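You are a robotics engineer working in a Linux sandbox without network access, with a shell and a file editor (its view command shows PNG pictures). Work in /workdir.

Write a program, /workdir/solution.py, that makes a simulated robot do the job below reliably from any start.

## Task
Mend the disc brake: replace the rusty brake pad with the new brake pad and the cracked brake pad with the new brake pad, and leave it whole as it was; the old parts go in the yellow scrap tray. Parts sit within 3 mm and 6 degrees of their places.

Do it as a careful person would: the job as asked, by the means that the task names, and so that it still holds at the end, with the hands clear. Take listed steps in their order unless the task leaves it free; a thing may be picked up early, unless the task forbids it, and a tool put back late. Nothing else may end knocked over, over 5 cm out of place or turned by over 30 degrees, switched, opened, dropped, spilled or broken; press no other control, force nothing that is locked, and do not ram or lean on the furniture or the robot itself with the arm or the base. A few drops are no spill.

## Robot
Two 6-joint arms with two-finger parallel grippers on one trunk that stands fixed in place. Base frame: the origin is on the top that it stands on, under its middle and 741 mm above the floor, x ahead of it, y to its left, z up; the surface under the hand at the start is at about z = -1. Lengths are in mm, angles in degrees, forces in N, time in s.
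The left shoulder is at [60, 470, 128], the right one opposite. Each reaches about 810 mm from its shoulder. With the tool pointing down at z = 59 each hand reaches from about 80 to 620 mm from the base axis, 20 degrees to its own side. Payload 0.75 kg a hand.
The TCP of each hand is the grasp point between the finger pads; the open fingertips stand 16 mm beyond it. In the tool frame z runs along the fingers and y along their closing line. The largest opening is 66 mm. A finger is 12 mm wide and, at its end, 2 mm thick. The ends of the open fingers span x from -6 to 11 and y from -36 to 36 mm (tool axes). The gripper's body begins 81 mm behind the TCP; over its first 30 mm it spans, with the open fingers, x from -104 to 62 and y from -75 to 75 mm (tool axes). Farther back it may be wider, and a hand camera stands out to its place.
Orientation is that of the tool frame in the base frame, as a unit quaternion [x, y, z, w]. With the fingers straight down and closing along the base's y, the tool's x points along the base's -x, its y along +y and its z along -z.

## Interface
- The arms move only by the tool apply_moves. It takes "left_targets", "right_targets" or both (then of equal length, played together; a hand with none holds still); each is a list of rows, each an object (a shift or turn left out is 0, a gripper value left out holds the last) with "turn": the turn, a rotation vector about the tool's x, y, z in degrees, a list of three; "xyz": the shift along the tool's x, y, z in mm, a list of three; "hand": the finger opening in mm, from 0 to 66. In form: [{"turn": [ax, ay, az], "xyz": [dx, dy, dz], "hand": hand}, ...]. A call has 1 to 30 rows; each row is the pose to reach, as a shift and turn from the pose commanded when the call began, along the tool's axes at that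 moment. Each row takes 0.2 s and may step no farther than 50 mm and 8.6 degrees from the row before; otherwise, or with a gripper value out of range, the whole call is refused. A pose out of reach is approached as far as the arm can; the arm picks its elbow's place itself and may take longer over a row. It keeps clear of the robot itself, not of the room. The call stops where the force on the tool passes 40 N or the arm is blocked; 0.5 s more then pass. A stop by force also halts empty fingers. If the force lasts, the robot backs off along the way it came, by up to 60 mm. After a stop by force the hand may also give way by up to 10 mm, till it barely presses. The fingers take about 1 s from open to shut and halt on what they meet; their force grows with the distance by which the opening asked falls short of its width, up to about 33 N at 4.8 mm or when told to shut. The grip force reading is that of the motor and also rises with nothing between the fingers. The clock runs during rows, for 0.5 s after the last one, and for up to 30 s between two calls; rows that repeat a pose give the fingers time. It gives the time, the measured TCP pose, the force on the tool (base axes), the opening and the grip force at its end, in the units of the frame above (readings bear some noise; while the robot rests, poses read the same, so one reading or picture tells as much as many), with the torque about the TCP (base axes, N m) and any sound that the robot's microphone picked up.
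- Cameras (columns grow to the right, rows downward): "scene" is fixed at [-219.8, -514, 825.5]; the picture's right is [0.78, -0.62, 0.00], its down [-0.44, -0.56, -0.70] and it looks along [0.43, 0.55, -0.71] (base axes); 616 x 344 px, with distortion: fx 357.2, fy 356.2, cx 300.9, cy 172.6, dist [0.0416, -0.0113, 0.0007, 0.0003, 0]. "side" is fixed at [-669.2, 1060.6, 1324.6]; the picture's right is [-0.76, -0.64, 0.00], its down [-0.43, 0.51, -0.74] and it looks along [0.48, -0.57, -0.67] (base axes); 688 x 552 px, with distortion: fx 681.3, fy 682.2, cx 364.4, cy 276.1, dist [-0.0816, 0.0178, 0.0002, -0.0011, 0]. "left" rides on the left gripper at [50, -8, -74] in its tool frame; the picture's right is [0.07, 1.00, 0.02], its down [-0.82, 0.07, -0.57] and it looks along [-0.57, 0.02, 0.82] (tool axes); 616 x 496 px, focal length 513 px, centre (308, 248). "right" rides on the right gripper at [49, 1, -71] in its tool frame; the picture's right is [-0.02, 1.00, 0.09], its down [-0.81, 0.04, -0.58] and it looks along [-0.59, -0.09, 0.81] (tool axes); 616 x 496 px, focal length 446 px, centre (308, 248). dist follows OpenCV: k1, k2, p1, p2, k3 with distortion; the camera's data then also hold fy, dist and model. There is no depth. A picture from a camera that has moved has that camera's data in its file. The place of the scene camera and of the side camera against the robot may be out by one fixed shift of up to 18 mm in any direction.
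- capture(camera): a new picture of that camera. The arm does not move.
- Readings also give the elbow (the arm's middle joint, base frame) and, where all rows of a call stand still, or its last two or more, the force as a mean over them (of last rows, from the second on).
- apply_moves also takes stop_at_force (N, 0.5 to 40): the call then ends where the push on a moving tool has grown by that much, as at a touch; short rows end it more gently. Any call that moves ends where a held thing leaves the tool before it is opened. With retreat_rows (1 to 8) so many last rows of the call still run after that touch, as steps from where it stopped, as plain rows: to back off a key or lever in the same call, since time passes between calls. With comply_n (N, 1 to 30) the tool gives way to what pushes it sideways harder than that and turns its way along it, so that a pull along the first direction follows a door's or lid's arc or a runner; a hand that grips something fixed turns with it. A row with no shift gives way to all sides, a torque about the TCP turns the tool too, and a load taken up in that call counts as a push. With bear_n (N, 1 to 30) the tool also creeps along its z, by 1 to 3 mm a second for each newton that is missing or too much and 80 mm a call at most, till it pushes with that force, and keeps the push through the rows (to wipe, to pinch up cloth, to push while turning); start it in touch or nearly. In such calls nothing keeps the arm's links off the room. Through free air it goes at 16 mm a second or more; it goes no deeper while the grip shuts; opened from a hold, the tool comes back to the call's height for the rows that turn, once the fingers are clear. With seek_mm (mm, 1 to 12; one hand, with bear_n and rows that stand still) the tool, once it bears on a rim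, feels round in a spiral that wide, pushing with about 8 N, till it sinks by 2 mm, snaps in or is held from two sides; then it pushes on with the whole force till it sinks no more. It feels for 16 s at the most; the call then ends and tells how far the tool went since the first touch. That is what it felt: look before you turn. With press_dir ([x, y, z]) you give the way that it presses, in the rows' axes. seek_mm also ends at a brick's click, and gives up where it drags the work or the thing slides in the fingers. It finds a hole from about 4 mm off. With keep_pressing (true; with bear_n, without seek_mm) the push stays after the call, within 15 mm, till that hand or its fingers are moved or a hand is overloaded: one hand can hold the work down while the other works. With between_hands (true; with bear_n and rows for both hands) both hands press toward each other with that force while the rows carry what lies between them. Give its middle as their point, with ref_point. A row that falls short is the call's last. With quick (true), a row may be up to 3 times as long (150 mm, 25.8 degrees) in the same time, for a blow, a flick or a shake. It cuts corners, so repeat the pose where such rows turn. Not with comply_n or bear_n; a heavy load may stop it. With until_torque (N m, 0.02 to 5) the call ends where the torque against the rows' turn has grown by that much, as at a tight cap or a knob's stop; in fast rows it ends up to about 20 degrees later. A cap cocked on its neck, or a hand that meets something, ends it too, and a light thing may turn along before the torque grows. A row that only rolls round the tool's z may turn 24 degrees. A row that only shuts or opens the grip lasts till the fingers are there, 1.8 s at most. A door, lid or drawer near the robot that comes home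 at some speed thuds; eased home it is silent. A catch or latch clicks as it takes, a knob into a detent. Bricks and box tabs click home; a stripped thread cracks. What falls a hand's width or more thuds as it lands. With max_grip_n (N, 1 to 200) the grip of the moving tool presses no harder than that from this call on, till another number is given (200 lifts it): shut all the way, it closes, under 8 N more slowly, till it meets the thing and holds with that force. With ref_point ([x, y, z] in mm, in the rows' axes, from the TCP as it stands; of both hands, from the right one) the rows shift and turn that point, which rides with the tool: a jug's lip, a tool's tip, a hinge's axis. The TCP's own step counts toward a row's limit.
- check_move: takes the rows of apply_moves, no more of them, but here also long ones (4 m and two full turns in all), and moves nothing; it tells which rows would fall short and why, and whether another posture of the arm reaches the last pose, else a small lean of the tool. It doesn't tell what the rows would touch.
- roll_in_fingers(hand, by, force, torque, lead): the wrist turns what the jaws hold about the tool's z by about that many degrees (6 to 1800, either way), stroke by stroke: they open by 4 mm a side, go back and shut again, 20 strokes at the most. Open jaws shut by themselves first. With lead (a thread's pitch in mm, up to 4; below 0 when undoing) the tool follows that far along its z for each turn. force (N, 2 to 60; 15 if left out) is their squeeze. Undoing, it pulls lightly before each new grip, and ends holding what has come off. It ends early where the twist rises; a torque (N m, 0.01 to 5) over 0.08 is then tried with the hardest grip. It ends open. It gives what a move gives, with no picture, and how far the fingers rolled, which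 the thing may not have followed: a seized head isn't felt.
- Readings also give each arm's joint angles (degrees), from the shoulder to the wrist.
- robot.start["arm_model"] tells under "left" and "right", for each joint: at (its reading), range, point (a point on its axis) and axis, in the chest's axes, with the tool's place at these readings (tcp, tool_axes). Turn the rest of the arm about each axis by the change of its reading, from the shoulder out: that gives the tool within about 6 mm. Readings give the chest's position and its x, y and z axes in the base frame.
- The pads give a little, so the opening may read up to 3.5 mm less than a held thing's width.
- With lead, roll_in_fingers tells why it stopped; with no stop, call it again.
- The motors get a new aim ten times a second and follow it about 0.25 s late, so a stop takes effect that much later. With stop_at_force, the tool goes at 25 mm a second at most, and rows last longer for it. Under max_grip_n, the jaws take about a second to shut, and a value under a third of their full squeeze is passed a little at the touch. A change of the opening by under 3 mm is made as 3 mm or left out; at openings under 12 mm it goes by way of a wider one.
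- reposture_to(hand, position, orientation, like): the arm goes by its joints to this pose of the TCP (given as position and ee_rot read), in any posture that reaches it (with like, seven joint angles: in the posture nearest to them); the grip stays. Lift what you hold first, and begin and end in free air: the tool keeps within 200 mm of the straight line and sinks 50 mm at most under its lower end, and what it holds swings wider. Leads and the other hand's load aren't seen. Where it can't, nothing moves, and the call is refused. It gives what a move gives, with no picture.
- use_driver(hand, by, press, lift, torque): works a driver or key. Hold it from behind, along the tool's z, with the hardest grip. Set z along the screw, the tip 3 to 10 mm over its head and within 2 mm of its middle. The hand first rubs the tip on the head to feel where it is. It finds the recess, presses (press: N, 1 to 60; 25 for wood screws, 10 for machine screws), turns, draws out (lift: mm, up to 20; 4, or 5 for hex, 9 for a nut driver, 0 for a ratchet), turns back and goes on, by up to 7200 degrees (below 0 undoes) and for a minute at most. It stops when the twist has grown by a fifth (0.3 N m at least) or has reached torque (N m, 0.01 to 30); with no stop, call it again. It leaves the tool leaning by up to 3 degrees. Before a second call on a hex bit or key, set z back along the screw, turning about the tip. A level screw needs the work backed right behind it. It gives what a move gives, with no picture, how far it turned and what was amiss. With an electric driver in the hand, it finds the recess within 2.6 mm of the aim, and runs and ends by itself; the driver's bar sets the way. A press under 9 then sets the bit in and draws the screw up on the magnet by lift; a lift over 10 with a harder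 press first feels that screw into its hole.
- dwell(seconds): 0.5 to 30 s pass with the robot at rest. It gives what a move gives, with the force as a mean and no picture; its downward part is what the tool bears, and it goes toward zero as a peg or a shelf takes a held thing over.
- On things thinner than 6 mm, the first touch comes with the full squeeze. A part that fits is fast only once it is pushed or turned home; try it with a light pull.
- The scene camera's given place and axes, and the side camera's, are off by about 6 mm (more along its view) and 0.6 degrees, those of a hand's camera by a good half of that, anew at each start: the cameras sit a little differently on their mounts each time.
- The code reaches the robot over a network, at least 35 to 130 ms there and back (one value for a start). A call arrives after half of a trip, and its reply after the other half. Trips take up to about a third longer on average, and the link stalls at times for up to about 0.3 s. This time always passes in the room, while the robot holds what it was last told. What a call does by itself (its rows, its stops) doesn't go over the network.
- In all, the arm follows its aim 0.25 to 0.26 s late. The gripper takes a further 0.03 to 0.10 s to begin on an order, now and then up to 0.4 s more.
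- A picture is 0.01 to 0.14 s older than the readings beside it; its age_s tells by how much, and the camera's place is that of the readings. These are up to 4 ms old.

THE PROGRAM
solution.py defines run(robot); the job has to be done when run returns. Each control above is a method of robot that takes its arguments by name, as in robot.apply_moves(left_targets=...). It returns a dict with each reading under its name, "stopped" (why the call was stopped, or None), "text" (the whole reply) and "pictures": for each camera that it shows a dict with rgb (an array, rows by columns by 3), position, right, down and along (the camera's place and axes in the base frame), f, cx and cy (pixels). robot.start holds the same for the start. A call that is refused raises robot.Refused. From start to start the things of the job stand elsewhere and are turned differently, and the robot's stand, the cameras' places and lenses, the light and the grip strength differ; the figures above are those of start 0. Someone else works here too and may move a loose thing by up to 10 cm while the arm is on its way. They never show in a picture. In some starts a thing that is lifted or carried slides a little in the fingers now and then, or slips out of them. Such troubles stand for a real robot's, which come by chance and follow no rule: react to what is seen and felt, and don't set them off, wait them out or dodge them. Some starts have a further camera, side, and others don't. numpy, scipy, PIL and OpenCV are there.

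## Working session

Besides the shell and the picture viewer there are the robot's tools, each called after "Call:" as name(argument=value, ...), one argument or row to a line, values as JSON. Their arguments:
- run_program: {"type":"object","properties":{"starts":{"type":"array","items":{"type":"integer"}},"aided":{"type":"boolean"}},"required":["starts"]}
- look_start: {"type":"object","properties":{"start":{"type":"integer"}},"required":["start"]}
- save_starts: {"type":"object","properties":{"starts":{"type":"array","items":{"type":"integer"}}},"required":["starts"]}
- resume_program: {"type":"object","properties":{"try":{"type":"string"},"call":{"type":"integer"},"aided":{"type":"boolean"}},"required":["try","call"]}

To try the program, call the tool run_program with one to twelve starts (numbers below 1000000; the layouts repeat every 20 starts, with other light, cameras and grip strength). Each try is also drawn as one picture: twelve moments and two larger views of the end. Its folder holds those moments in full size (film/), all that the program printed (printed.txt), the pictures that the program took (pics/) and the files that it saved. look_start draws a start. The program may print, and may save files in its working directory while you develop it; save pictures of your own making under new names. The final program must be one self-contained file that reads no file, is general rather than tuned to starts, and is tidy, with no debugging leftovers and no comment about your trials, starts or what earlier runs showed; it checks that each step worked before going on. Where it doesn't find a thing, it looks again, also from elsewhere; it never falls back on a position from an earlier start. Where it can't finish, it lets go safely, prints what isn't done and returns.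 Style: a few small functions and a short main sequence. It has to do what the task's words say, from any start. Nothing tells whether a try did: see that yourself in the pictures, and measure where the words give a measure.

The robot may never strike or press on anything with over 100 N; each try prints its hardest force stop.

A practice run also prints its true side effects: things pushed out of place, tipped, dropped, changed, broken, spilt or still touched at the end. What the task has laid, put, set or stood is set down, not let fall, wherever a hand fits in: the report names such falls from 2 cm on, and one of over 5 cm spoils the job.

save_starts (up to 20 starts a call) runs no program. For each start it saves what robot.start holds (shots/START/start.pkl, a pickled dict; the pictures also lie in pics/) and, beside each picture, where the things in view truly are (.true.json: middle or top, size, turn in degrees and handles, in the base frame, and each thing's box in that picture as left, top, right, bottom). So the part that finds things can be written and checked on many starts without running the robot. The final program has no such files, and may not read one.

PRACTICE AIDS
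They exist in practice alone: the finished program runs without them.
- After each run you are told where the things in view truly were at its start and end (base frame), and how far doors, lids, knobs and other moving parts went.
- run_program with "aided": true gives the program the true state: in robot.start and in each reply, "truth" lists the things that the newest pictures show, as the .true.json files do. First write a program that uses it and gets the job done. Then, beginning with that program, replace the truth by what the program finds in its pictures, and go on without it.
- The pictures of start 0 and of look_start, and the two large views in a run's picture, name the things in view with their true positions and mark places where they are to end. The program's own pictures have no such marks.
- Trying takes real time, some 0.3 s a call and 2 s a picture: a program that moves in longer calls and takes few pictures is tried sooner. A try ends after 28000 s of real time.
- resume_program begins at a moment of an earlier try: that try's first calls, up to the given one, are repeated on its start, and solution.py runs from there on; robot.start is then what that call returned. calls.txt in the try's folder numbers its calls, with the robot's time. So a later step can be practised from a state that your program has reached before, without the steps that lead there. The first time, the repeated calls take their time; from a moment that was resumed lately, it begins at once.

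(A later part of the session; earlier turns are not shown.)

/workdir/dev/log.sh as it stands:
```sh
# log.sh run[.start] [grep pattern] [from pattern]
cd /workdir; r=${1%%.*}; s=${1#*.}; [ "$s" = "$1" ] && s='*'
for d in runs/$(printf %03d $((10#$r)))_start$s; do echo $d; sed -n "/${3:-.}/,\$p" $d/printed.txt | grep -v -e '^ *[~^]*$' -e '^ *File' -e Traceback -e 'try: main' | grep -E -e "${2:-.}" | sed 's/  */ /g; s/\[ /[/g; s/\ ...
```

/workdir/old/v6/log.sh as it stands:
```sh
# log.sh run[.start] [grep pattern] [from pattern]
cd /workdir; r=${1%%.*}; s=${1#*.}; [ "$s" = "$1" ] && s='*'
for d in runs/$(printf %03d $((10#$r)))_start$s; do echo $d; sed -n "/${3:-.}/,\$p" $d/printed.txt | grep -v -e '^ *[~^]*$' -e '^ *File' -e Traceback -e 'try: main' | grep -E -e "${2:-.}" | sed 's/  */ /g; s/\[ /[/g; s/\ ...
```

```bash
cd /workdir; bash dev/log.sh 30.74 '' 'INJECTED new' | grep -v -E 'anchor|inspect0|beyond|at call|confirm [^f]*$' | cut -c1-170 | head -50
```

```text
runs/030_start74
 !! call 458 INJECTED new rear pad [195 -273 168.]
Setback: the new rear pad left the fingers.
474 recognise [-11.7 17.5 1.6 14.5 -6.5 -3.9] share 0.87 551 fill 0.97 new rear pad 40 0 merit 218 [206.1 -148.7 1.7] [-1 -0.3 0]
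474 recognise [-27.2 9.5 5.6 -0.3 -0.4 1.3] share 0.87 405 fill 0.89 new rear pad 40 0 merit 161 [168.2 -268.3 44.4] [0 -0 1.]
476 confirm [0 -0 -0.2 -0.8 -0.9 -0.3] share 0.75 424 fill 0.97 160 [205.5 -150.7 4.1] [-1 -0.3 0]
 sunk 1.0
483 look_closer [-0.3 0.1 -0.9 0.5 0.8 0.2] share 0.88 435 
 close 180.657925379242 0.9525534226729445 [205.5 -151.1 3.9]
0.0/8.6 0.0/15.7 2.0/18.4 3.0/18.6 3.0/18.7 
Setback: something is in the way to the new rear pad.
506 recognise [3.2 -8.5 5.1 10.9 -7.4 -4.8] share 0.94 484 fill 0.96 new rear pad 40 0 merit 271 [204.4 -152.3 4.7] [-1 -0.2 -0]
508 confirm [0.3 0.3 0.6 -0.1 0.1 0.2] share 0.77 424 fill 0.96 160 [204.6 -149.5 0.3] [-1 -0.3 0]
 sunk 4.3
515 look_closer [-1.2 1.1 -0.3 -1.1 -2.4 -0.6] share 0.78 344 
 close 108.12381869361336 0.9716523685192092 [204.8 -150.3 4.5]
0.0/7.8 0.0/11.5 
 !! call 520 time_s: 784.9 | left_position: [210.2, 287.8, 327.2] | left_ee_rot: [0.374, 0.925, -0.05, 0.047] | left_force: [0.2, -2.7, 1.9] | left_wrist_torque: [-0.02, 
3.0/11.7 3.0/12.0 
Setback: something is in the way to the new rear pad.
537 recognise [4.1 -8.5 5.6 9.8 -9.4 9.9] share 0.95 485 fill 0.96 new rear pad 40 0 merit 270 [204.5 -152 5.2] [-1 -0.2 -0]
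537 recognise [-3.5 -0.5 13.1 -0.3 -3 3.4] share 0.67 427 fill 0.52 new rear pad 40 0 merit 38 [164.7 -270.9 52] [0.1 -0 1]
539 confirm [0.1 0.1 0.2 -0.2 0.1 0] share 0.75 424 fill 0.96 162 [204.8 -150.3 1.9] [-1 -0.3 -0]
 sunk 2.8
546 look_closer [-0.2 0.7 -1.5 0.1 0.7 0] share 0.90 449 
 close 164.03819997703707 0.9643048715072903 [205.4 -151 3.6]
0.0/5.8 0.2/13.0 0.0/17.7 3.0/17.9 3.0/17.9 
Setback: something is in the way to the new rear pad.
570 recognise [3.6 -8 5.7 9.5 -9 9.9] share 0.96 484 fill 0.96 new rear pad 40 0 merit 274 [204.5 -152.2 5.3] [-1 -0.2 -0]
572 confirm [0.2 0.2 0.5 -0.1 0.1 0.1] share 0.75 424 fill 0.97 159 [204.8 -149.8 1] [-1 -0.3 0]
 sunk 3.5
581 look_closer [-1.1 0.8 -0.3 -1 -2.7 -0.7] share 0.80 344 
 close 115.2332540777925 0.9708334382792232 [205 -150.7 4.3]
0.0/7.1 0.7/11.7 
 !! call 586 time_s: 924.9 | left_position: [210.7, 287.9, 327.8] | left_ee_rot: [0.373, 0.926, -0.048, 0.047] | left_force: [1.7, -3.8, 2.4] | left_wrist_torque: [-0.01,
3.0/11.8 3.0/11.8 
Setback: something is in the way to the new rear pad.
 !! call 593 time_s: 933.8 | left_position: [212.9, 288.0, 327.8] | left_ee_rot: [0.374, 0.925, -0.052, 0.049] | left_force: [2.6, -3.0, 2.0] | left_wrist_torque: [0.04, 
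 !! call 594 time_s: 934.8 | left_position: [212.9, 288.0, 327.8] | left_ee_rot: [0.374, 0.925, -0.052, 0.049] | left_force: [2.1, -1.3, 2.5] | left_wrist_torque: [0.08, 
 !! call 596 time_s: 936.6 | left_position: [212.9, 288.0, 327.8] | left_ee_rot: [0.374, 0.925, -0.052, 0.049] | left_force: [2.6, -1.7, 3.3] | left_wrist_torque: [0.08, 
 !! call 597 time_s: 937.5 | left_position: [212.9, 288.0, 327.8] | left_ee_rot: [0.374, 0.925, -0.052, 0.049] | left_force: [2.3, -1.0, 2.8] | left_wrist_torque: [0.01, 
 !! call 598 time_s: 938.3 | left_position: [212.9, 288.0, 327.8] | left_ee_rot: [0.374, 0.925, -0.052, 0.049] | left_force: [2.0, -1.4, 2.4] | left_wrist_torque: [0.02, 
 !! call 599 time_s: 939.1 | left_position: [212.9, 288.0, 327.8] | left_ee_rot: [0.374, 0.925, -0.052, 0.049] | left_force: [2.4, -1.9, 3.4] | left_wrist_torque: [0.03, 
 !! slack 599 [4.1 -3.6 -4.4 4.9 5.1 -5.5]
Setback: the right arm was stopped.
 !! call 603 time_s: 944.6 | left_position: [211.9, 287.0, 326.6] | left_ee_rot: [0.375, 0.925, -0.051, 0.046] | left_force: [2.8, -2.0, 3.6] | left_wrist_torque: [0.02, 
 !! call 604 time_s: 946.0 | left_position: [211.9, 287.0, 326.6] | left_ee_rot: [0.375, 0.925, -0.051, 0.046] | left_force: [3.2, -2.0, 2.8] | left_wrist_torque: [0.07, 
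614 recognise [3.7 -8.5 5.4 11.7 -7.6 -4.8] share 0.93 484 fill 0.96 new rear pad 40 0 merit 268 [204.5 -151.8 5.1] [-1 -0.2 -0]
616 confirm [0.2 0.1 0.4 -0.2 0.1 0] share 0.76 424 fill 0.96 165 [204.9 -149.7 1.3] [-1 -0.3 -0]
 sunk 3.4
```

```bash
cd /workdir; grep -v -E '!! slack|blocked' runs/030_start69/printed.txt | sed -n '/was missed/,/== scrap/p' | sed '/== scrap/q' | sed 's/  */ /g; s/\[ /[/g; s/\. / /g; s/ \]/]/g' | awk '/^ shove/{printf "%s/%s(%s) ", $3,$4,$NF; s=1; next} {if(s)print ""; s=0; print substr($0,1,160)}' | grep -v anchor; grep 'shove' runs/030_start69/printed.txt | awk '$2>104 && $2<121' | cut -c1-120; bash dev/log.sh 30.69 '' '== install pad pin' | grep -v -E '!! slack|blocked|anchor|confirm|recogn|sunk|inspect0|closer|at call' | sed '/== install pad cover/q' | cut -c1-600 | tr '\n' '|'
```

```text
Setback: the pad pin was missed.
 at call 141
152 inspect0 [4 -0.9 -0.4 0.2 -0.5 0.6] share 0.66 787 fill 0.88 pad pin
152 inspect [4 -0.9 -0.4 0.2 -0.5 0.6] share 0.66 787 fill 0.88 pad pin [-7.9 0.1 -0 0.2 -0.5 0.6]
0.0/7.6(22.3) 0.0/16.3(22.3) 1.5/25.4(22.3) 0.0/5.2(22.3) 2.0/5.3(22.3) 2.0/5.4(22.4) 
grasp pad pin 0 0 5 off [-1 -0.1 -1.8 0.3 -0.6 -0.1] opening 16.4 17.2
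0.0/0.1(16.4) 1.2/0.1(16.4) 2.4/0.3(16.4) 3.7/0.2(16.4) 4.9/0.3(16.4) 6.1/0.6(16.4) 7.3/0.7(16.4) 8.5/0.8(16.4) 9.8/0.7(16.4) 11.0/0.8(16.4) 12.3/0.9(16.4) 13.5/0.9(16.4) 14.7/0.9(16.4) 16.0/1.0(16.4) 17.2/1.2(16.4) 18.4/0.5(16.4) 19.8/0.7(16.4) 21.0/2.8(16.4) 21.7/2.9(16.4) 22.9/5.7(16.4) 24.2/5.9(16.4) 25.4/10.0(16.4) 0.0/7.3(23.4) 0.3/13.9(23.4) 0.5/21.8(23.4) 0.0/3.6(23.4) 0.6/6.6(23.4) 
grasp pad pin 0 0 5 off [0.6 0.3 -0.4 -0.2 0.2 0.3] opening 7.3 7.3
0.0/0.1(7.3) 1.3/-0.0(7.3) 2.7/0.0(7.3) 4.1/0.1(7.3) 5.4/0.0(7.3) 6.8/0.1(7.3) 8.2/0.2(7.3) 9.5/0.3(7.3) 10.9/0.3(7.3) 12.3/0.4(7.3) 13.6/0.4(7.3) 15.0/0.4(7.3) 16.3/0.6(7.3) 17.7/0.7(7.3) 19.0/0.3(7.3) 20.4/0.4(7.3) 21.8/0.7(7.3) 23.1/1.4(7.3) 24.2/1.6(7.3) 25.6/2.0(7.3) 26.9/2.1(7.3) 28.2/2.6(7.3) 29.4/3.3(7.3) 30.6/3.8(7.3) 31.8/4.3(7.3) 33.1/4.8(7.3) 34.0/5.5(7.3) 34.0/6.8(7.2) 34.0/7.5(7.2) 34.0/8.1(7.2) 34.0/8.9(7.1) 34.0/9.2(7.1) 34.0/11.6(7.1) 34.0/11.9(7.1) 
Setback: the pad pin does not come out.
 at call 252
263 inspect0 [-5.3 -0.1 -0.6 -0.6 -0.4 0.6] share 0.66 873 fill 0.89 pad pin
263 inspect [-5.3 -0.1 -0.6 -0.6 -0.4 0.6] share 0.66 873 fill 0.89 pad pin [-29.2 -0.3 -0.2 -0.6 -0.5 0.6]
0.0/6.1(24.5) 0.0/12.8(24.5) 0.2/21.3(24.5) 0.0/3.8(24.5) 0.4/7.9(24.5) 
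grasp pad pin 0 0 5 off [0.4 0.2 0.2 -0.2 -0.2 -0.3] opening 7.1 7.3
0.0/0.1(7.1) 1.3/0.1(7.1) 2.7/0.2(7.1) 4.0/0.3(7.1) 5.4/0.3(7.1) 6.8/0.5(7.0) 8.1/0.6(7.4) 9.4/0.7(7.4) 10.7/0.6(7.4) 12.1/0.8(7.4) 13.5/0.9(7.4) 14.8/0.9(7.4) 16.2/1.0(7.4) 17.5/1.0(7.4) 18.9/1.6(7.4) 20.0/1.7(7.4) 21.4/1.9(7.4) 22.7/2.1(7.4) 24.0/2.4(7.4) 25.3/2.8(7.4) 26.5/3.7(7.4) 27.6/4.9(7.4) 28.7/8.7(5.2) 29.1/120.8(4.6) 0.0/7.0(4.6) 0.0/13.5(4.6) 0.0/16.5(4.6) 2.0/16.6(4.6) 2.0/16.7(4.6) 
 !! call 327 == scrap rusty pad
   shove 105 14.9 0.5 [-0.1 -0.6  0.4] [ 0.  -0.8 -0.3] [15.5 -0.2  0.9] 15.1
   shove 106 16.2 0.7 [-0.1 -0.6  0.4] [-0.1 -0.7 -0.5] [18.  -1.  -0.7] 15.1
   shove 107 17.5 0.9 [-0.1 -0.6  0.5] [-0.2 -0.9 -0.1] [21.1  1.8  2.3] 15.1
   shove 108 18.8 0.7 [ 0.   0.2 -0.1] [ 0.  -0.9 -0.3] [-0.2  3.1  3. ] 15.1
   shove 109 20.2 1.1 [0.  0.  0.2] [ 0.  -0.8 -0.1] [1.  1.7 2.8] 15.1
   shove 110 21.5 1.4 [0.  0.1 0.3] [ 0.1 -0.6 -0.5] [0.9 3.2 2. ] 15.1
   shove 111 22.7 2.6 [0.  0.1 0.3] [ 0.3 -0.6 -0.1] [-0.1  2.3  3.6] 15.1
   shove 112 23.8 3.7 [0.1 0.5 0.4] [ 0.3 -0.2 -0.8] [0.8 2.6 3.1] 15.1
   shove 113 24.8 4.2 [0.  0.2 0.5] [ 0.3 -0.5 -0.4] [0.6 3.  2.3] 15.1
   shove 114 26.1 7.3 [-0.  -0.3  0.6] [-0.  -0.3 -0.4] [0.5 2.5 0.5] 15.1
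   shove 115 26.6 9.4 [-0.  -0.   0.8] [ 0.2 -0.1 -0.3] [-0.1  1.   0.6] 15.1
   shove 116 27.4 9.6 [0.  0.1 0.5] [ 0.5 -0.3 -0.6] [0.6 2.5 1.1] 15.1
   shove 117 28.8 10.6 [0.  0.3 0.4] [ 0.5 -0.1 -0.4] [0.6 3.5 3.3] 15.1
   shove 118 29.8 11.5 [-0.  -0.2  0.6] [ 0.5 -0.3 -0.6] [1.1 4.1 2. ] 15.1
   shove 119 31.3 12.6 [0.  0.1 0.8] [ 0.3  0.  -0.6] [1.  2.9 2.5] 15.1
   shove 120 32.6 15.1 [-0.  -0.2  1.2] [ 0.3 -0.1 -0.2] [1.2 2.9 3.9] 14.8
runs/030_start69| !! call 714 == install pad pin| close 97.96575981047961 0.8864325964456004 [370.5 -492.9 0.9]|0.0/6.6 0.0/13.5 0.3/20.9 0.0/4.9 2.0/8.1 |grasp pad pin 0 0 5 off [0.1 2.2 1.4 -0.2 0.3 -0.4] opening 15.0 16.4| !! call 740 thud | !! call 741 INJECTED pad pin [320 -496 144.]|Setback: the pad pin left the fingers.| close 54.70876360511757 0.8203853325046613 [432.3 -613.2 4.7]|0.0/9.6 0.0/17.9 3.0/24.5 0.0/7.0 |grasp pad pin 0 0 5 off [-0.2 -0.1 -2.6 0 0.2 -0.3] opening 0.0 16.4|Setback: the pad pin was missed.| close 12.954074413439935 0.8922697368421053 [430.9 -602.7 1]|0.0/8.3 0.0/15.9 2.0/23.6 0.0/6.0 |grasp pad pin 0 1 5 off [2.4 2.5 -5.9 -0.5 0.3 0.1] opening 0.0 16.4|Setback: the pad pin was missed.| close 60.348612019269574 0.7726857490864799 [440.8 -617.7 -0.1]|0.0/10.0 0.0/18.4 3.0/24.9 0.0/6.5 |grasp pad pin 0 2 5 off [-0.9 0.3 -0.1 -0.1 -0.2 0.2] opening 13.3 16.4|858 sight [-5.3 -3.8 12.7 0.2 1.8 -0.4] share 0.67 893 | sight [-86.8 2.9 -7.8 0.2 0.9 1] 0.67 0.86|866 sight [0.7 2 -1.4 0.7 0.1 -0.4] share 0.71 885 | sight [-81.8 1.2 1.9 -0.6 0 -0.1] 0.71 0.88|0.0/-0.1 0.3/4.5 0.1/5.8 0.8/11.7 0.0/15.8 0.2/20.9 0.2/25.7 0.3/29.9 0.5/30.2 1.8/30.6 3.1/31.6 4.2/31.7 5.5/32.1 6.8/33.0 7.9/33.1 8.0/39.1 7.7/39.3 8.0/39.2 8.0/39.3 |896 sight [0 0.9 -0.5 0.6 -0.6 0.2] share 0.66 804 | sight [-35.7 0.4 0.2 -0.1 0.2 -0.4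] 0.66 0.91|0.0/3.7 0.4/3.9 1.7/4.1 3.0/4.2 4.4/4.3 5.7/4.2 7.1/4.2 8.4/4.6 9.7/4.8 11.0/5.3 12.3/5.2 13.6/5.3 14.9/5.8 16.2/6.0 17.5/6.2 |18.8/5.4 |20.4/5.5 |21.7/5.7 |23.0/5.8 |24.4/6.4 |25.5/7.8 |26.6/9.7 |27.4/10.9 |28.4/13.5 |29.2/14.2 |30.3/16.6 |31.1/17.6 |32.1/18.6 |33.2/20.7 |34.0/22.1 |34.0/22.7 |34.0/24.0 |34.0/24.6 |34.0/26.1 |34.0/26.6 |34.0/27.5 |34.0/28.6 |34.0/30.4 |34.0/32.3 |34.0/33.5 |34.0/33.9 |34.0/35.0 |34.0/35.4 |953 inspect [-4.7 0.3 0.1 -0.1 0.1 0.4] share 0.56 776 fill 0.88 pad pin [-4.7 0.1 0.1 -0.1 0.1 0.4]|0.0/4.4 0.1/4.5 1.7/4.6 3.3/4.8 4.8/4.6 6.6/4.8 8.1/5.1 9.7/4.8 11.3/4.9 13.0/5.0 14.4/5.1 16.3/5.4 17.6/6.6 | !! call 979 snap |19.0/9.0 |988 inspect [0.6 -0.1 -0.3 -0.1 -0.3 -0.1] share 0.64 647 fill 0.80 pad pin [0.7 -0.1 -0 -0 -0.4 -0.1]| !! call 988 == install pad cover|
```

```bash
cd /workdir && ls dev old && wc -l dev/p*.py && cat dev/p7_job.py
```

```text
dev:
ba0.py
base0.py
brief.sh
build.sh
calls.py
caps.py
dbg.py
drops.py
ed.py
fake.py
final.sh
fits.py
ibuild.sh
inject.py
last.sh
lead.py
log.sh
mont.py
p1_geom.py
p2_shapes.py
p3_vision.py
p4_arm.py
p5_find.py
p6_hand.py
p7_job.py
rec.sh
show.py
stats.py
t1.py
t10.py
t11.py
t12.py
t2.py
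t3.py
t4.py
t5.py
t6.py
t7.py
t8.py
t9.py
util.py
x1.py
x2.py
x3.py
zoom.py

old:
p1_geom.py
p2_shapes.py
p3_vision.py
p4_arm.py
util.py
v3
v4
v5
v6
   66 dev/p1_geom.py
  128 dev/p2_shapes.py
  184 dev/p3_vision.py
  193 dev/p4_arm.py
   54 dev/p5_find.py
  148 dev/p6_hand.py
  488 dev/p7_job.py
 1261 total
# ---------------------------------------------------------------- the job

HARD = -12  # poses with less ease are not tried
FIRM = 34  # N, the hardest push or pull, of which the joints' friction takes some


class Job:
    def __init__(self, robot):
        self.robot, self.left, self.right = robot, Hand(robot, "left"), Hand(robot, "right")
        self.tray = self.clutter = None
        self.build(at(), 1.0)

    def build(self, brake, s):
        """Sets up the whole brake at a pose and scale."""
        self.brake, self.scale, self.table, self.caliper = brake, s, brake[2, 3] - 136 * s, caliper_shape(s)
        self.cover, self.pin = Cover("pad cover", DARK, s), Pin("pad pin", BRASS, s)
        self.old = [Pad("rusty pad", RUST, s), Pad("cracked pad", GREY, s, 180)]
        self.new = [Pad("new rear pad", BLUE, s, 180), Pad("new front pad", BLUE, s)]
        for part in (self.cover, self.pin, *self.old):
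            part.pose, part.seated = brake @ part.seat, True

    def other(self, hand):
        return self.left if hand is self.right else self.right

    def assembly(self, but=None):
        """The caliper and what sits in it, as (shape, pose)."""
        parts = (self.cover, self.pin, *self.old, *self.new)
        return [(self.caliper, self.brake)] + [(p.shape, p.pose) for p in parts if p.seated and p is not but]

    def parked(self, but=None):
        """What waits on the bench to be put back, as (shape, pose)."""
        return [(p.shape, p.pose) for p in (self.cover, self.pin) if not p.seated and p is not but]

    def spots(self, colour, height, width):
        """Where the fixed cameras show a colour."""
        views = [View(self.robot.capture(camera=name)["pictures"][name]) for name in ("scene", "side") if name in self.robot.start["pictures"]]
        return [points.mean(0) for view in views for points in blobs(view, colour, height, width)]

    def find_brake(self):
        for spot in [*self.spots(RED, 105, 100)[:2], *[np.array([260, y, 105]) for y in (-30, -130, 70)]]:
            view = self.right.look(spot, 290, 50)
            for points in blobs(view, RED, 115, 100)[:2]:
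                guesses = [at(*points.mean(0)[:2], 132) @ rot(z=yaw) for yaw in range(-42, 43, 12)]
                fit = max((Fit([view], self.assembly(), guess, (12, 12, 12, 3, 3, 4)).search(4, 1) for guess in guesses), key=lambda f: f.score)
                if fit.share > 0.55 and fit.count > 400:
                    return fit.pose
        raise Trouble("the brake was not found")

    def survey(self):
        """Looks at the brake from several sides, and solves for its pose and size and for each arm's errors."""
        self.left.retire()
        rough, hands, sights = self.find_brake(), (self.right, self.left), []
        rough = at(*middle(rough)) @ rot(z=bearing(rough[:, 0]))
        for k, hand in enumerate(hands):
            guess = rough
            for distance, dip, swing, roll in ((270, 40, 0, 0), (200, 35, 25, 0), (210, 60, 0, 75), (210, 60, 0, -75), (200, 25, -25, 0)):
                view = hand.look(middle(rough), distance, dip, hand.heading(middle(rough)) + swing, roll)
                fit = Fit([view], self.assembly(), guess, (9, 9, 9, 3, 3, 3), hand.pose).search(14, 5)
                if fit.share > 0.55 and fit.count > 400:
                    sights.append((k, hand.q, inv(fit.pose) @ view.pose))
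                    guess = fit.pose
            hand.retire()
        if np.bincount([k for k, *_ in sights], minlength=2).min() < 3:
            raise Trouble("the brake was not seen well enough")
        spread = np.r_[np.tile((1.2, 1.2, 1.2, 3, 3, 3, 0.7, 0.7, 0.7, 0.3, 0.3, 0.3), 2), 30, 30, 30, 10, 0.04]

        def misses(x):
            v = x * spread
            for hand, errors in zip(hands, v[:24].reshape(2, 12)):
                hand.offsets, hand.trim = errors[:6], unsix(errors[6:])
            brake = rough @ pose(v[24:27], (0, 0, v[27]))
            steps = [six(inv(brake @ at(*middle(C) * v[28]) @ C) @ hands[k].tool(q) @ hands[k].camera) for k, q, C in sights]
            return np.r_[(np.array(steps) / (0.7, 0.7, 0.7, 0.15, 0.15, 0.15)).ravel(), x]

        x = least_squares(misses, np.zeros(29), loss="soft_l1", f_scale=2).x
        misses(x)  # leaves the arms with these errors
        r = misses(x) #D
        v = x * spread
        print('survey', v, 'rms', np.sqrt((r[:-29].reshape(-1, 6) ** 2).mean(1))) #D
        self.build(rough @ pose(v[24:27], (0, 0, v[27])), 1 + v[28])
        print('brake', six(self.brake), 's %.4f' % self.scale, 'table', self.table) #D

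    def anchor(self, hand, view, screens=()):
        """Corrects a hand's pose, and its view's, by the brake in that view."""
        fit = Fit([view], self.assembly(), at(), (1.5, 1.5, 1.5, 0.4, 0.4, 0.4), hand.pose, screens).refine(widths=(7, 5, 3, 2, 1.2, 0.8))
        if fit.share > 0.45 and fit.count > 150:
            hand.trim = hand.trim @ inv(hand.pose) @ inv(fit.pose) @ hand.pose
        tell('anchor', fit) #D
        return hand.mounted(view)

    def free_spot(self):
        """A place on the bench, near the right arm, with nothing round it; the bench is viewed anew if that hand is empty."""
        centre = np.r_[self.right.shoulder[:2] + (350, 70), self.table]
        if not self.right.load:
            view = self.right.look(centre, 420, 75, height=self.table + 280)
            edges = norm(np.gradient(cv2.GaussianBlur(view.smooth, (0, 0), 1.5), axis=(0, 1)), axis=(0, 3)) > 2.5
            edges[[0, -1]] = edges[:, [0, -1]] = True
            self.clutter = view.cast(np.argwhere(edges)[::7, ::-1], self.table)
        clutter = np.vstack([self.clutter, *[apply(T, shape.corners) for shape, T in self.parked(self.right.load)]])
        grid = centre + np.array([(x, y, 0) for x in range(-120, 46, 15) for y in range(-120, 151, 15)])
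        return max(grid, key=lambda point: min(norm(clutter - point, axis=1).min(), 120) - 0.1 * norm(point - centre))

    def find_tray(self):
        """The pose of the tray's floor."""
        hand, likely = self.left, self.spots(YELLOW, 25, 165)[:2] if self.tray is None else [middle(self.tray)]
        for spot in [*likely, *[np.array([x, 250, 25]) for x in (250, 130, 350)]]:
            for _ in range(3):
                away = rot(z=hand.heading(spot))[:3, 0]
                shifts = (-60, 10, 80) if hand.load else (0,)  # shut fingers leave only a strip of the view
                views = [hand.look(spot + shift * away, 420, 72, height=self.table + 300) for shift in shifts]
                found = [points for view in views for points in blobs(view, YELLOW, self.table + 32, 130)]
                if not found:
                    break
                rim = np.vstack([points for points in found if norm(points.mean(0) - max(found, key=len).mean(0)) < 160])
                centre, size, yaw = cv2.minAreaRect(rim[:, :2].astype(np.float32))
                print('tray', np.array(centre), np.array(size), round(yaw)) #D
                if norm(spot[:2] - centre) < 25 and min(size) > 110:
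                    self.tray = at(*centre, self.table + 4) @ rot(z=(yaw + 45) % 90 - 45)
                    return self.tray
                spot = np.r_[centre, spot[2]]
        raise Trouble("the scrap tray was not found")

    def recognise(self, view, part, points, floor, reach, tilt=0):
        """Likely fits, as (merit, fit), of a loose part that lies on a floor, within reach of some points, with about that tilt."""
        weights = 0.3 + 0.7 * np.float32(cv2.dilate(coloured(view, part.colour), np.ones((15, 15), np.uint8))[::3, ::3] > 0)
        changes = np.random.default_rng(0).normal(size=(tilt // 2 + 1, 6)) * (0, 0, 0.5, 1, 1, 1) * (tilt > 0)
        spread, fits = (reach / 2.5, reach / 2.5, 4 + tilt / 2, max(tilt, 6), max(tilt, 6), 6), []
        for rest in part.rests:
            height = apply(part.lying(UP * (floor + 1), rest), part.patch)[2]
            for place in view.cast(view.project(np.reshape(points, (-1, 3))), height):
                screens, matches = [(TRUNK, at()), (self.caliper, self.brake @ at(z=-5)), *self.assembly()[1:]], []
                screens += [(POCKET, at(*place[:2], self.table))] if height > floor + 38.5 else []
                for yaw in range(0, 360, 15):
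                    fit = Fit([view], [(part.shape, at())], at(*place) @ rot(z=yaw) @ rest @ inv(at(*part.patch)), spread, screens=screens)
                    matches += [(*match, fit) for change in changes for match in fit.slide(change, 3, weights)]
                fits += [fit.refine(change, (7, 5, 3, 2, 1.2, 0.8)) for _, change, fit in sorted(matches, key=lambda m: -m[0])[:4 + tilt // 3]]
        taken = [p.centre() for p in (*self.old, *self.new) if p.seated and p.colour == part.colour]
        merits = [merit(fit, part, False) * (1 if part.pose is None else 1 - gap(fit.pose, part.pose)[1] / 2000) for fit in fits]
        for worth, fit in sorted(zip(merits, fits), key=lambda pair: -pair[0]):
            if worth and all(norm(part.centre(fit.pose) - centre) > 12 for centre in taken):
                taken.append(part.centre(fit.pose))
                tell('recognise', fit, part.name, reach, tilt, 'merit', round(worth), part.centre(fit.pose), fit.pose[2, :3]) #D
                yield worth, fit

    def confirm(self, hand, part, fit):
        """Looks at a likely fit from another side; if it holds, the part has that pose."""
        centre, corners = part.centre(fit.pose), apply(fit.pose, part.shape.corners)
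        spot, first = hand.nearest(centre), unit(middle(fit.views[0].pose) - centre)

        def worth(where):
            T = hand.viewpoint(*where)
            eye = middle(T @ hand.camera)
            hidden = sum(shape.hides(apply(inv(X), eye), apply(inv(X), corners)).mean() for shape, X in fit.screens)
            return min(norm(unit(eye - centre) - first), 0.35) - hidden + 0.05 * min(self.ease(hand, part, at(z=-30) @ T, OPEN), -5)

        view = hand.look(*max(((spot, 330, dip, hand.heading(spot) + swing) for dip in (60, 80) for swing in (0, 45, -45)), key=worth))
        rivals = [Fit([view, *fit.views], fit.parts, fit.pose @ flip, [4] * 6, screens=fit.screens).search(4, 2) for flip in part.flips]
        both = max(rivals, key=lambda rival: rival.score)
        fit = Fit([view], fit.parts, both.pose, (1.5, 1.5, 0.5, 1, 1, 1), screens=fit.screens).refine()
        sure = merit(fit, part, False); tell('confirm', fit, round(sure), part.centre(both.pose), both.pose[2, :3]) #D
        if merit(fit, part, False) < 40:
            return False
        sunk, ray = self.table - apply(fit.pose, part.shape.corners)[:, 2].min(), middle(view.pose) - centre
        print('  sunk', round(sunk, 1)) #D
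        part.pose, part.screens = at(*ray / ray[2] * sunk * (sunk > -3)) @ fit.pose, fit.screens
        return True

    def find(self, hand, part):
        """Looks for a loose part where it was last, and then round about."""
        last = (self.right.shoulder + middle(self.brake)) / 2 + (70, -30, 0) if part.pose is None else part.centre()
        top = apply(self.brake, (0, 0, 25))
        for k, step in enumerate([(0, 0), (0, 0), (-170, 0), (0, -170), (170, 0), (0, 170)]):
            spot = hand.nearest(np.r_[last[:2] + step, self.table + 20])
            beside = bool(norm((spot - top)[:2]) < 150)
            heading = hand.heading(spot) + (0 if k or beside else 35 * np.sign(hand.shoulder[1]))
            view = hand.look(spot, 410 if k or beside else 300, 80 if k == 1 else 68, heading, height=self.table + 230)
            patches = [points.mean(0) for points in blobs(view, part.colour, spot[2], part.size, [(TRUNK, at()), *self.assembly()])]
            likely = sorted((p for p in patches if norm(p - spot) < 300), key=lambda p: norm(p - spot))[:3] + [spot] * (k < 2)
            grid = spot + np.mgrid[-110:111:110, -110:111:110, :1].reshape(3, -1).T
            found = []
            for where in ((likely, self.table, 40), (grid, self.table, 75), (likely, self.table + 10, 50, 22), ([top] * beside, top[2] - 10, 60, 22)):
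                found = sorted([*found, *self.recognise(view, part, *where)], key=lambda pair: -pair[0])
                if found and found[0][0] > 100 and self.confirm(hand, part, found.pop(0)[1]):
                    return
            if any(self.confirm(hand, part, fit) for worth, fit in found[:3] if worth > 30):
                return
        raise Astray(f"the {part.name} was not found")

    def side_views(self, part, hand):
        """Two views of a part's way into the brake, from the other hand's camera."""
        eye, yaw, mouth = self.other(hand), bearing(self.brake[:, 0]), apply(self.brake, part.mouth)
        views = (eye.look(mouth, 240, dip, yaw + heading * np.sign(eye.shoulder[1])) for heading, dip in part.angles)
        screens = hand.screens() if hand.load else [(part.shape, self.out(part, d)) for d in (0, 20)]
        return [self.anchor(eye, view, screens) for view in views]

    def sight(self, hand, part):
        """Measures how a part sits in the hand; returns by how much that differs from what was thought."""
        views = self.side_views(part, hand)
        guess, screens = hand.pose @ hand.held, [hand.screens()[0], *self.assembly()]
        fits = []
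        for spread, tries in (((3, 2, 3, 1.5, 4, 1.5), 12), ((6, 3, 6, 3, 20, 3), 40)):
            fits.append(Fit(views, [(part.shape, at())], guess, spread, hand.pose @ inv(PINCH), screens).search(tries, 6))
            if merit(fits[0], part, False):
                break
        fit = max(fits, key=lambda fit: merit(fit, part) / (fit.count + 1))
        if not merit(fit, part):
            raise Trouble(f"the {part.name} is not seen in the hand")
        hand.held = inv(hand.pose) @ fit.pose
        print('  sight', six(inv(self.brake) @ fit.pose @ inv(part.seat)), '%.2f %.2f' % (fit.share, fit.fill)) #D
        return norm(apply(fit.pose, part.shape.corners) - apply(guess, part.shape.corners), axis=1).max()

    def askew(self, part, views, cell=4, r=32):
        """Fits, borne out by each of the views, of a part that lies or sticks on the brake, turned any way."""
        body, top, screens, found = [(part.shape, at())], self.brake @ at(z=25), self.assembly(), []
        shifts = np.mgrid[-44:45:2, -36:37:2, -24:25:2].reshape(3, -1).T
        cells = [(view.project(middle(top) + shifts) - view.project(middle(top))) / cell + r for view in views]
        cells = np.clip(cells, 0, 2 * r).round().astype(int)
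        for turn in np.random.default_rng(0).normal(size=(1500, 3)) * (40, 35, 20):
            X = top @ rot(*turn) @ part.seat @ at(*-part.centre(at()))
            match = np.min([view.matches(X, *view.outline(body, X)[:2], cell, r)[c[:, 1], c[:, 0]] for view, c in zip(views, cells)], axis=0)
            found.append((match.max(), at(*shifts[match.argmax()]) @ X))
        for _, X in sorted(found, key=lambda pair: -pair[0])[:60]:
            fit = Fit(views, body, X, (4, 4, 4, 8, 8, 8), screens=screens).refine(widths=(7, 5, 5, 3, 3, 2, 1.2, 0.8))
            singles = (Fit([view], body, fit.pose, [0.3] * 6, screens=screens).refine(widths=(1.2, 0.8)) for view in views)
            if merit(fit, part, False) and all(merit(single, part) for single in singles):
                yield fit

    def inspect(self, part):
        """Looks whether a part is in its seat or on the brake; returns whether it is home."""
        part.seated = False
        self.right.retire()
        views, spread = self.side_views(part, self.right), np.r_[1.5 + 3 * abs(part.way), 2, 2, 2]
        fits = [Fit(views, [(part.shape, at())], self.out(part, d), spread, screens=self.assembly()).search(2, 1) for d in np.arange(0, part.depth, 12)]
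        tell('inspect0', max(fits, key=lambda f: merit(f, part)), part.name) #D
        fits = [fit for fit in fits if merit(fit, part)] or list(self.askew(part, views))
        if fits:
            part.seated, part.pose = True, max(fits, key=lambda fit: merit(fit, part)).pose
            tell('inspect', max(fits, key=lambda f: merit(f, part)), part.name, six(inv(self.brake) @ part.pose @ inv(part.seat))) #D
        seat = self.out(part, 0)
        return part.seated and norm(part.centre() - part.centre(seat)) < 2 and gap(part.pose, seat)[1] < 5

    def out(self, part, distance):
        """The pose of a part that far out of its seat."""
        return self.brake @ at(*part.way * distance) @ part.seat

    def ease(self, hand, part, T, opening):
        """How well a hand can come down to a pose: its joints' room up to 5 degrees, less for what it would touch."""
        body, fingers = apply(T, GRIPPER.points), apply(T, finger_shapes(opening)[1].points)
        low = max(self.table + 4 - body[:, 2].min(), self.table - 6 - fingers[:, 2].min(), 0)
        room = HARD - 1 if low > 9 else min(hand.room(T, at(z=60) @ T), 5) - 2 * low
        if room < HARD:
            return room
        points = np.r_[body, fingers[::3], apply(hand.elbow(hand.joints(T)), SLEEVE.points), [middle(T @ inv(PINCH))] * 6]
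        swept = np.vstack([points + UP * z for z in (0, 40, 80)])
        obstacles = [(TRUNK, at()), *self.assembly(part), *self.parked(part)]
        return room - 3 * sum(np.count_nonzero(shape.holds(apply(inv(X), swept))) for shape, X in obstacles)

    def eases(self, hand, part, poses, grips):
        """The ease of each grip (columns) of a part at each of some poses (rows)."""
        return np.array([[self.ease(hand, part, T @ grip, opening) for grip, _, opening in grips] for T in poses])

    def next_goals(self, hand, part, goals):
        """The goals of a loose part or, if no one grip gets it there, poses on the bench that bring it nearer."""
        here = self.eases(hand, part, part.pose @ np.array(part.twins), part.grips).max(0)
        there = self.eases(hand, part, goals, part.grips).max(0)
        if np.minimum(here, there).max() > min(here.max() - 5, -2) or hand is self.left:
            return goals
        poses = part.lyings(self.free_spot())
        eases = self.eases(hand, part, poses, part.grips)
        for _ in range(3):
            good = np.minimum(eases, there).max(1) > min(there.max() - 3, 0)
            there = eases[good].max(0, initial=HARD)
            if np.minimum(here, there).max() > here.max() - 5:
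                return poses[good]
        return goals

    def look_closer(self, hand, part):
        """Measures a loose part again, from right above it."""
        fit = Fit([hand.view()], [(part.shape, at())], part.pose, (3, 3, 0.3, 1, 1, 2), screens=part.screens).search(12, 8)
        print('  close', merit(fit, part), fit.fill, part.centre(fit.pose)) #D
        if fit.share < part.faint - 0.1:
            raise Trouble(f"the {part.name} has moved")
        part.pose = fit.pose

    def grasp(self, hand, part, grips, goals):
        """Takes hold of a part with the grip that best suits where it is and one of its goals."""
        poses = [part.pose] if part.seated else part.pose @ np.array(part.twins)
        rates = np.minimum(self.eases(hand, part, poses, grips), self.eases(hand, part, goals, grips).max(0))
        if rates.max() < HARD:
            raise Astray(f"the {part.name} is out of reach")
        doubts = [min(0.8 * k, 4 + 0.1 * k) + sum(1 + 3 * (grip is g) + 2 * (width == w) for g, w in part.misses) for k, (grip, width, _) in enumerate(grips)]
        twin, choice = np.unravel_index(np.argmax(rates - np.add.outer(0.8 * np.arange(len(poses)), doubts)), rates.shape)
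        part.pose, (grip, width, opening) = poses[twin], grips[choice]
        hand.travel(at(z=35) @ part.pose @ grip, self.table + 220, 2, opening)
        if not part.seated:
            self.look_closer(hand, part)
        goal = part.pose @ grip
        part.misses.append((grip, width))
        hand.go(at(z=30) @ goal, 1.5)
        if hand.shove(-UP, 21, 3, 7, at(z=30) @ goal) < 19:
            raise Trouble(f"something is in the way to the {part.name}")
        hand.go(at(z=7) @ goal, 0.9, 12, loose=UP)
        hand.shove(-UP, 7, 2, 4, at(z=7) @ goal)
        hand.fingers(0)
        print('grasp', part.name, twin, choice, round(rates.max()), 'off', six(inv(goal) @ hand.pose), 'opening', hand.opening, round(width, 1)) #D
        if not -3.3 < hand.opening - width < 1.8:
            raise Trouble(f"the {part.name} was missed")
        part.misses.pop()
        hand.setbacks = 0
        hand.load, hand.width, hand.held = part, width, at(*middle(inv(hand.pose) @ goal) * (1, 0, 1)) @ inv(grip)

    def draw(self, hand, part, grips, distance, goals):
        """Draws a part that far out of its seat."""
        way = self.brake[:3, :3] @ part.way
        rest = distance - middle(part.pose - self.out(part, 0)) @ way
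        self.grasp(hand, part, grips, goals)
        if hand.shove(way, rest + distance / 5, FIRM) < rest:
            raise Trouble(f"the {part.name} does not come out")

    def unseat(self, hand, part, goals):
        self.anchor(hand, hand.look(apply(self.brake, (0, 0, 20)), 190, 45, height=self.table + 230))
        if part.tugs and gap(part.pose, self.out(part, 0))[0] < 11:
            self.draw(hand, part, part.first_grips, 13, [part.pose])
            hand.let_go(10)
        self.draw(hand, part, part.seat_grips, part.depth, goals)
        part.seated = False

    def fetch(self, hand, part, goals):
        """Takes a part up, out of its seat or from where it lies, in a grip that suits one of its goals."""
        self.other(hand).retire()
        for _ in range(5):
            if hand.load:
                return
            aims = goals
            if part.seated:
                self.unseat(hand, part, goals)
            else:
                self.find(hand, part)
                aims = self.next_goals(hand, part, goals)
                self.grasp(hand, part, part.grips, aims)
            hand.go(at(z=30) @ hand.pose, 8, 10)
            if aims is not goals:
                self.put(hand, aims)
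        raise Trouble(f"the {part.name} does not lie right")

    def put(self, hand, goals, wider=20):
        """Sets the part in hand down, by touch, at the easiest of some poses."""
        goal = max((goal @ inv(hand.held) for goal in goals), key=lambda T: self.ease(hand, hand.load, T, OPEN) - 0.01 * abs(hand.joints(T)[3::2]).sum())
        distances = norm(np.linspace(hand.pose, goal, 20)[:, :2, 3] - self.brake[:2, 3], axis=1)
        hand.travel(at(z=70) @ goal, self.table + (280 if distances.min() < min(110, distances[0] - 25) else 200))
        hand.go(at(z=12) @ goal, 2)
        hand.shove(-UP, 22, 2)
        hand.let_go(wider)

    def park(self, hand, part):
        """Takes a part off the brake and sets it on the bench."""
        goals = part.lyings(self.free_spot(), 1)
        self.fetch(hand, part, goals)
        self.put(hand, goals)

    def scrap(self, hand, part):
        """Takes an old pad out and lays it in its half of the tray."""
        def goals(tray):
            side = 1 if part is self.old[0] else -1
            return [part.lying(apply(tray, (34 * side, -14 * k, 0)), rot(z=bearing(tray[:, 0]) + 90 * k) @ rot(y=slant) @ rot(z=face))
                    for k in (1, -1) for slant in (90, 45) for face in (0, 180)]

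        self.fetch(hand, part, goals(self.find_tray() if self.tray is None else self.tray))
        self.put(hand, goals(self.find_tray()), 45)
        tray = self.find_tray()
        self.find(hand, part)
        if abs(apply(inv(tray), part.centre())).max() > 65:
            raise Trouble(f"the {part.name} is not in the tray")

    def insert(self, hand, part):
        """Lines the part in hand up with its seat and slides it in as far as it goes lightly."""
        way = self.brake[:3, :3] @ part.way
        nose = part.centre(at()) - part.way * np.ptp(part.shape.corners @ part.way) / 2
        before = self.out(part, part.depth + 25) @ inv(hand.held)
        hand.travel(at(z=45) @ before)
        hand.go(before, 3)
        self.sight(hand, part)
        for attempt in range(8):
            hand.go(self.out(part, part.depth + 6) @ inv(hand.held), 1, 10, point=apply(hand.held, nose), loose=way)
            if self.sight(hand, part) > 3 + attempt:
                continue
            hand.go(self.out(part, part.depth + 4) @ inv(hand.held), 0.5, 10, point=apply(hand.held, nose), loose=way)
            line = self.out(part, part.depth) @ inv(hand.held)
            aside = [k * axis for axis in self.brake[:3, :3].T[part.way == 0] for k in (3, -3)]
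            entered = any(hand.shove(-way, 10, 3, 4, at(*shift) @ line) > 6 for shift in [(0, 0, 0), *aside])
            if entered and hand.shove(-way, part.depth + 4, 8, 5, line) > part.depth - part.tight:
                self.sight(hand, part)
                off = middle(inv(self.out(part, 0)) @ hand.pose @ hand.held @ at(*nose)) - nose
                if norm(np.cross(off, part.way)) < 5:
                    part.seated = True
                    return hand.let_go()
            hand.shove(way, 5, 20, 5, line)
        raise Trouble(f"the {part.name} does not go in")

    def press(self, hand, part):
        """Pushes a part home with the fingertips."""
        way = self.brake[:3, :3] @ part.way
        rest = middle(part.pose - self.out(part, 0)) @ way + 8
        start, opening = max(((self.out(part, rest) @ touch, width) for touch, width in part.presses), key=lambda p: min(hand.room(p[0]), 8))
        self.other(hand).retire()
        hand.travel(at(z=30) @ start, self.table + 220, hand=opening)
        hand.go(start, 1, 10, loose=way)
        hand.shove(-way, rest + 5, FIRM, start=start)
        hand.go(at(*way * 15) @ hand.pose, 8, 8)
        hand.retire()

    def install(self, hand, part):
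        """Puts a part into its seat."""
        self.fetch(hand, part, [self.out(part, 0)])
        self.insert(hand, part)
        hand.retire()
        if (hand.snapped or not part.presses) and self.inspect(part):
            return
        for pusher in (self.right, self.left, self.right):
            if part.seated and part.presses and gap(part.pose, self.out(part, 0))[1] < 15:
                self.press(pusher, part)
                if self.inspect(part):
                    return
        raise Trouble(f"the {part.name} is not home")

    def persist(self, step, hand, part):
        """Does a step, and begins it again from where things are if it goes wrong.

        What lies beyond one hand, the other one puts into its seat.
        """
        worker = hand
        for attempt in range(9):
            try:
                if attempt and self.take_stock(part) and step == self.install:
                    return
                if worker is not hand:
                    self.install(worker, part)
                    worker = hand
                    if step == self.install:
                        return
                return step(hand, part)
            except Trouble as trouble:
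                print(f"Setback: {trouble}.")
                print('  at call', self.robot.n) #D
                worker = self.other(worker) if isinstance(trouble, Astray) else worker
        raise Trouble(f"gave up on the {part.name}")

    def take_stock(self, part):
        """Frees the hands and tells whether a part is home; a hand that carries it first gets a second try."""
        for hand in (self.left, self.right):
            hand.setbacks += 1
            if hand.load and not part.seated and hand.setbacks < 2:
                return False
        self.free_hands()
        return self.inspect(part)

    def free_hands(self):
        """Sets down what is carried, lets go and takes both hands away."""
        for hand in sorted((self.left, self.right), key=lambda hand: hand.load is not None):
            if hand.load and not hand.load.seated:
                spot = self.free_spot() if hand is self.right else middle(self.find_tray())
                self.put(hand, hand.load.lyings(spot))
            hand.let_go()
            hand.retire()


def steps(job):
    """The job in its order, as (step, hand, part)."""
    return ([(job.park, job.right, part) for part in (job.cover, job.pin)]
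            + [(job.scrap, job.left, part) for part in job.old]
            + [(job.install, job.right, part) for part in (*job.new, job.pin, job.cover)])


def run(robot):
    job, done = Job(robot), 0
    try:
        job.survey()
        for step in steps(job):
            job.persist(*step)
            done += 1
        job.left.retire()
        print("The brake is mended, and the old pads are in the scrap tray.")
    except Trouble as trouble:
        undone = ", ".join(f"{step.__name__} the {part.name}" for step, _, part in steps(job)[done:])
        print(f"Stopped: {trouble}. Not done: {undone}.")
        for _ in range(3):
            with contextlib.suppress(Trouble):
                return job.free_hands()
```

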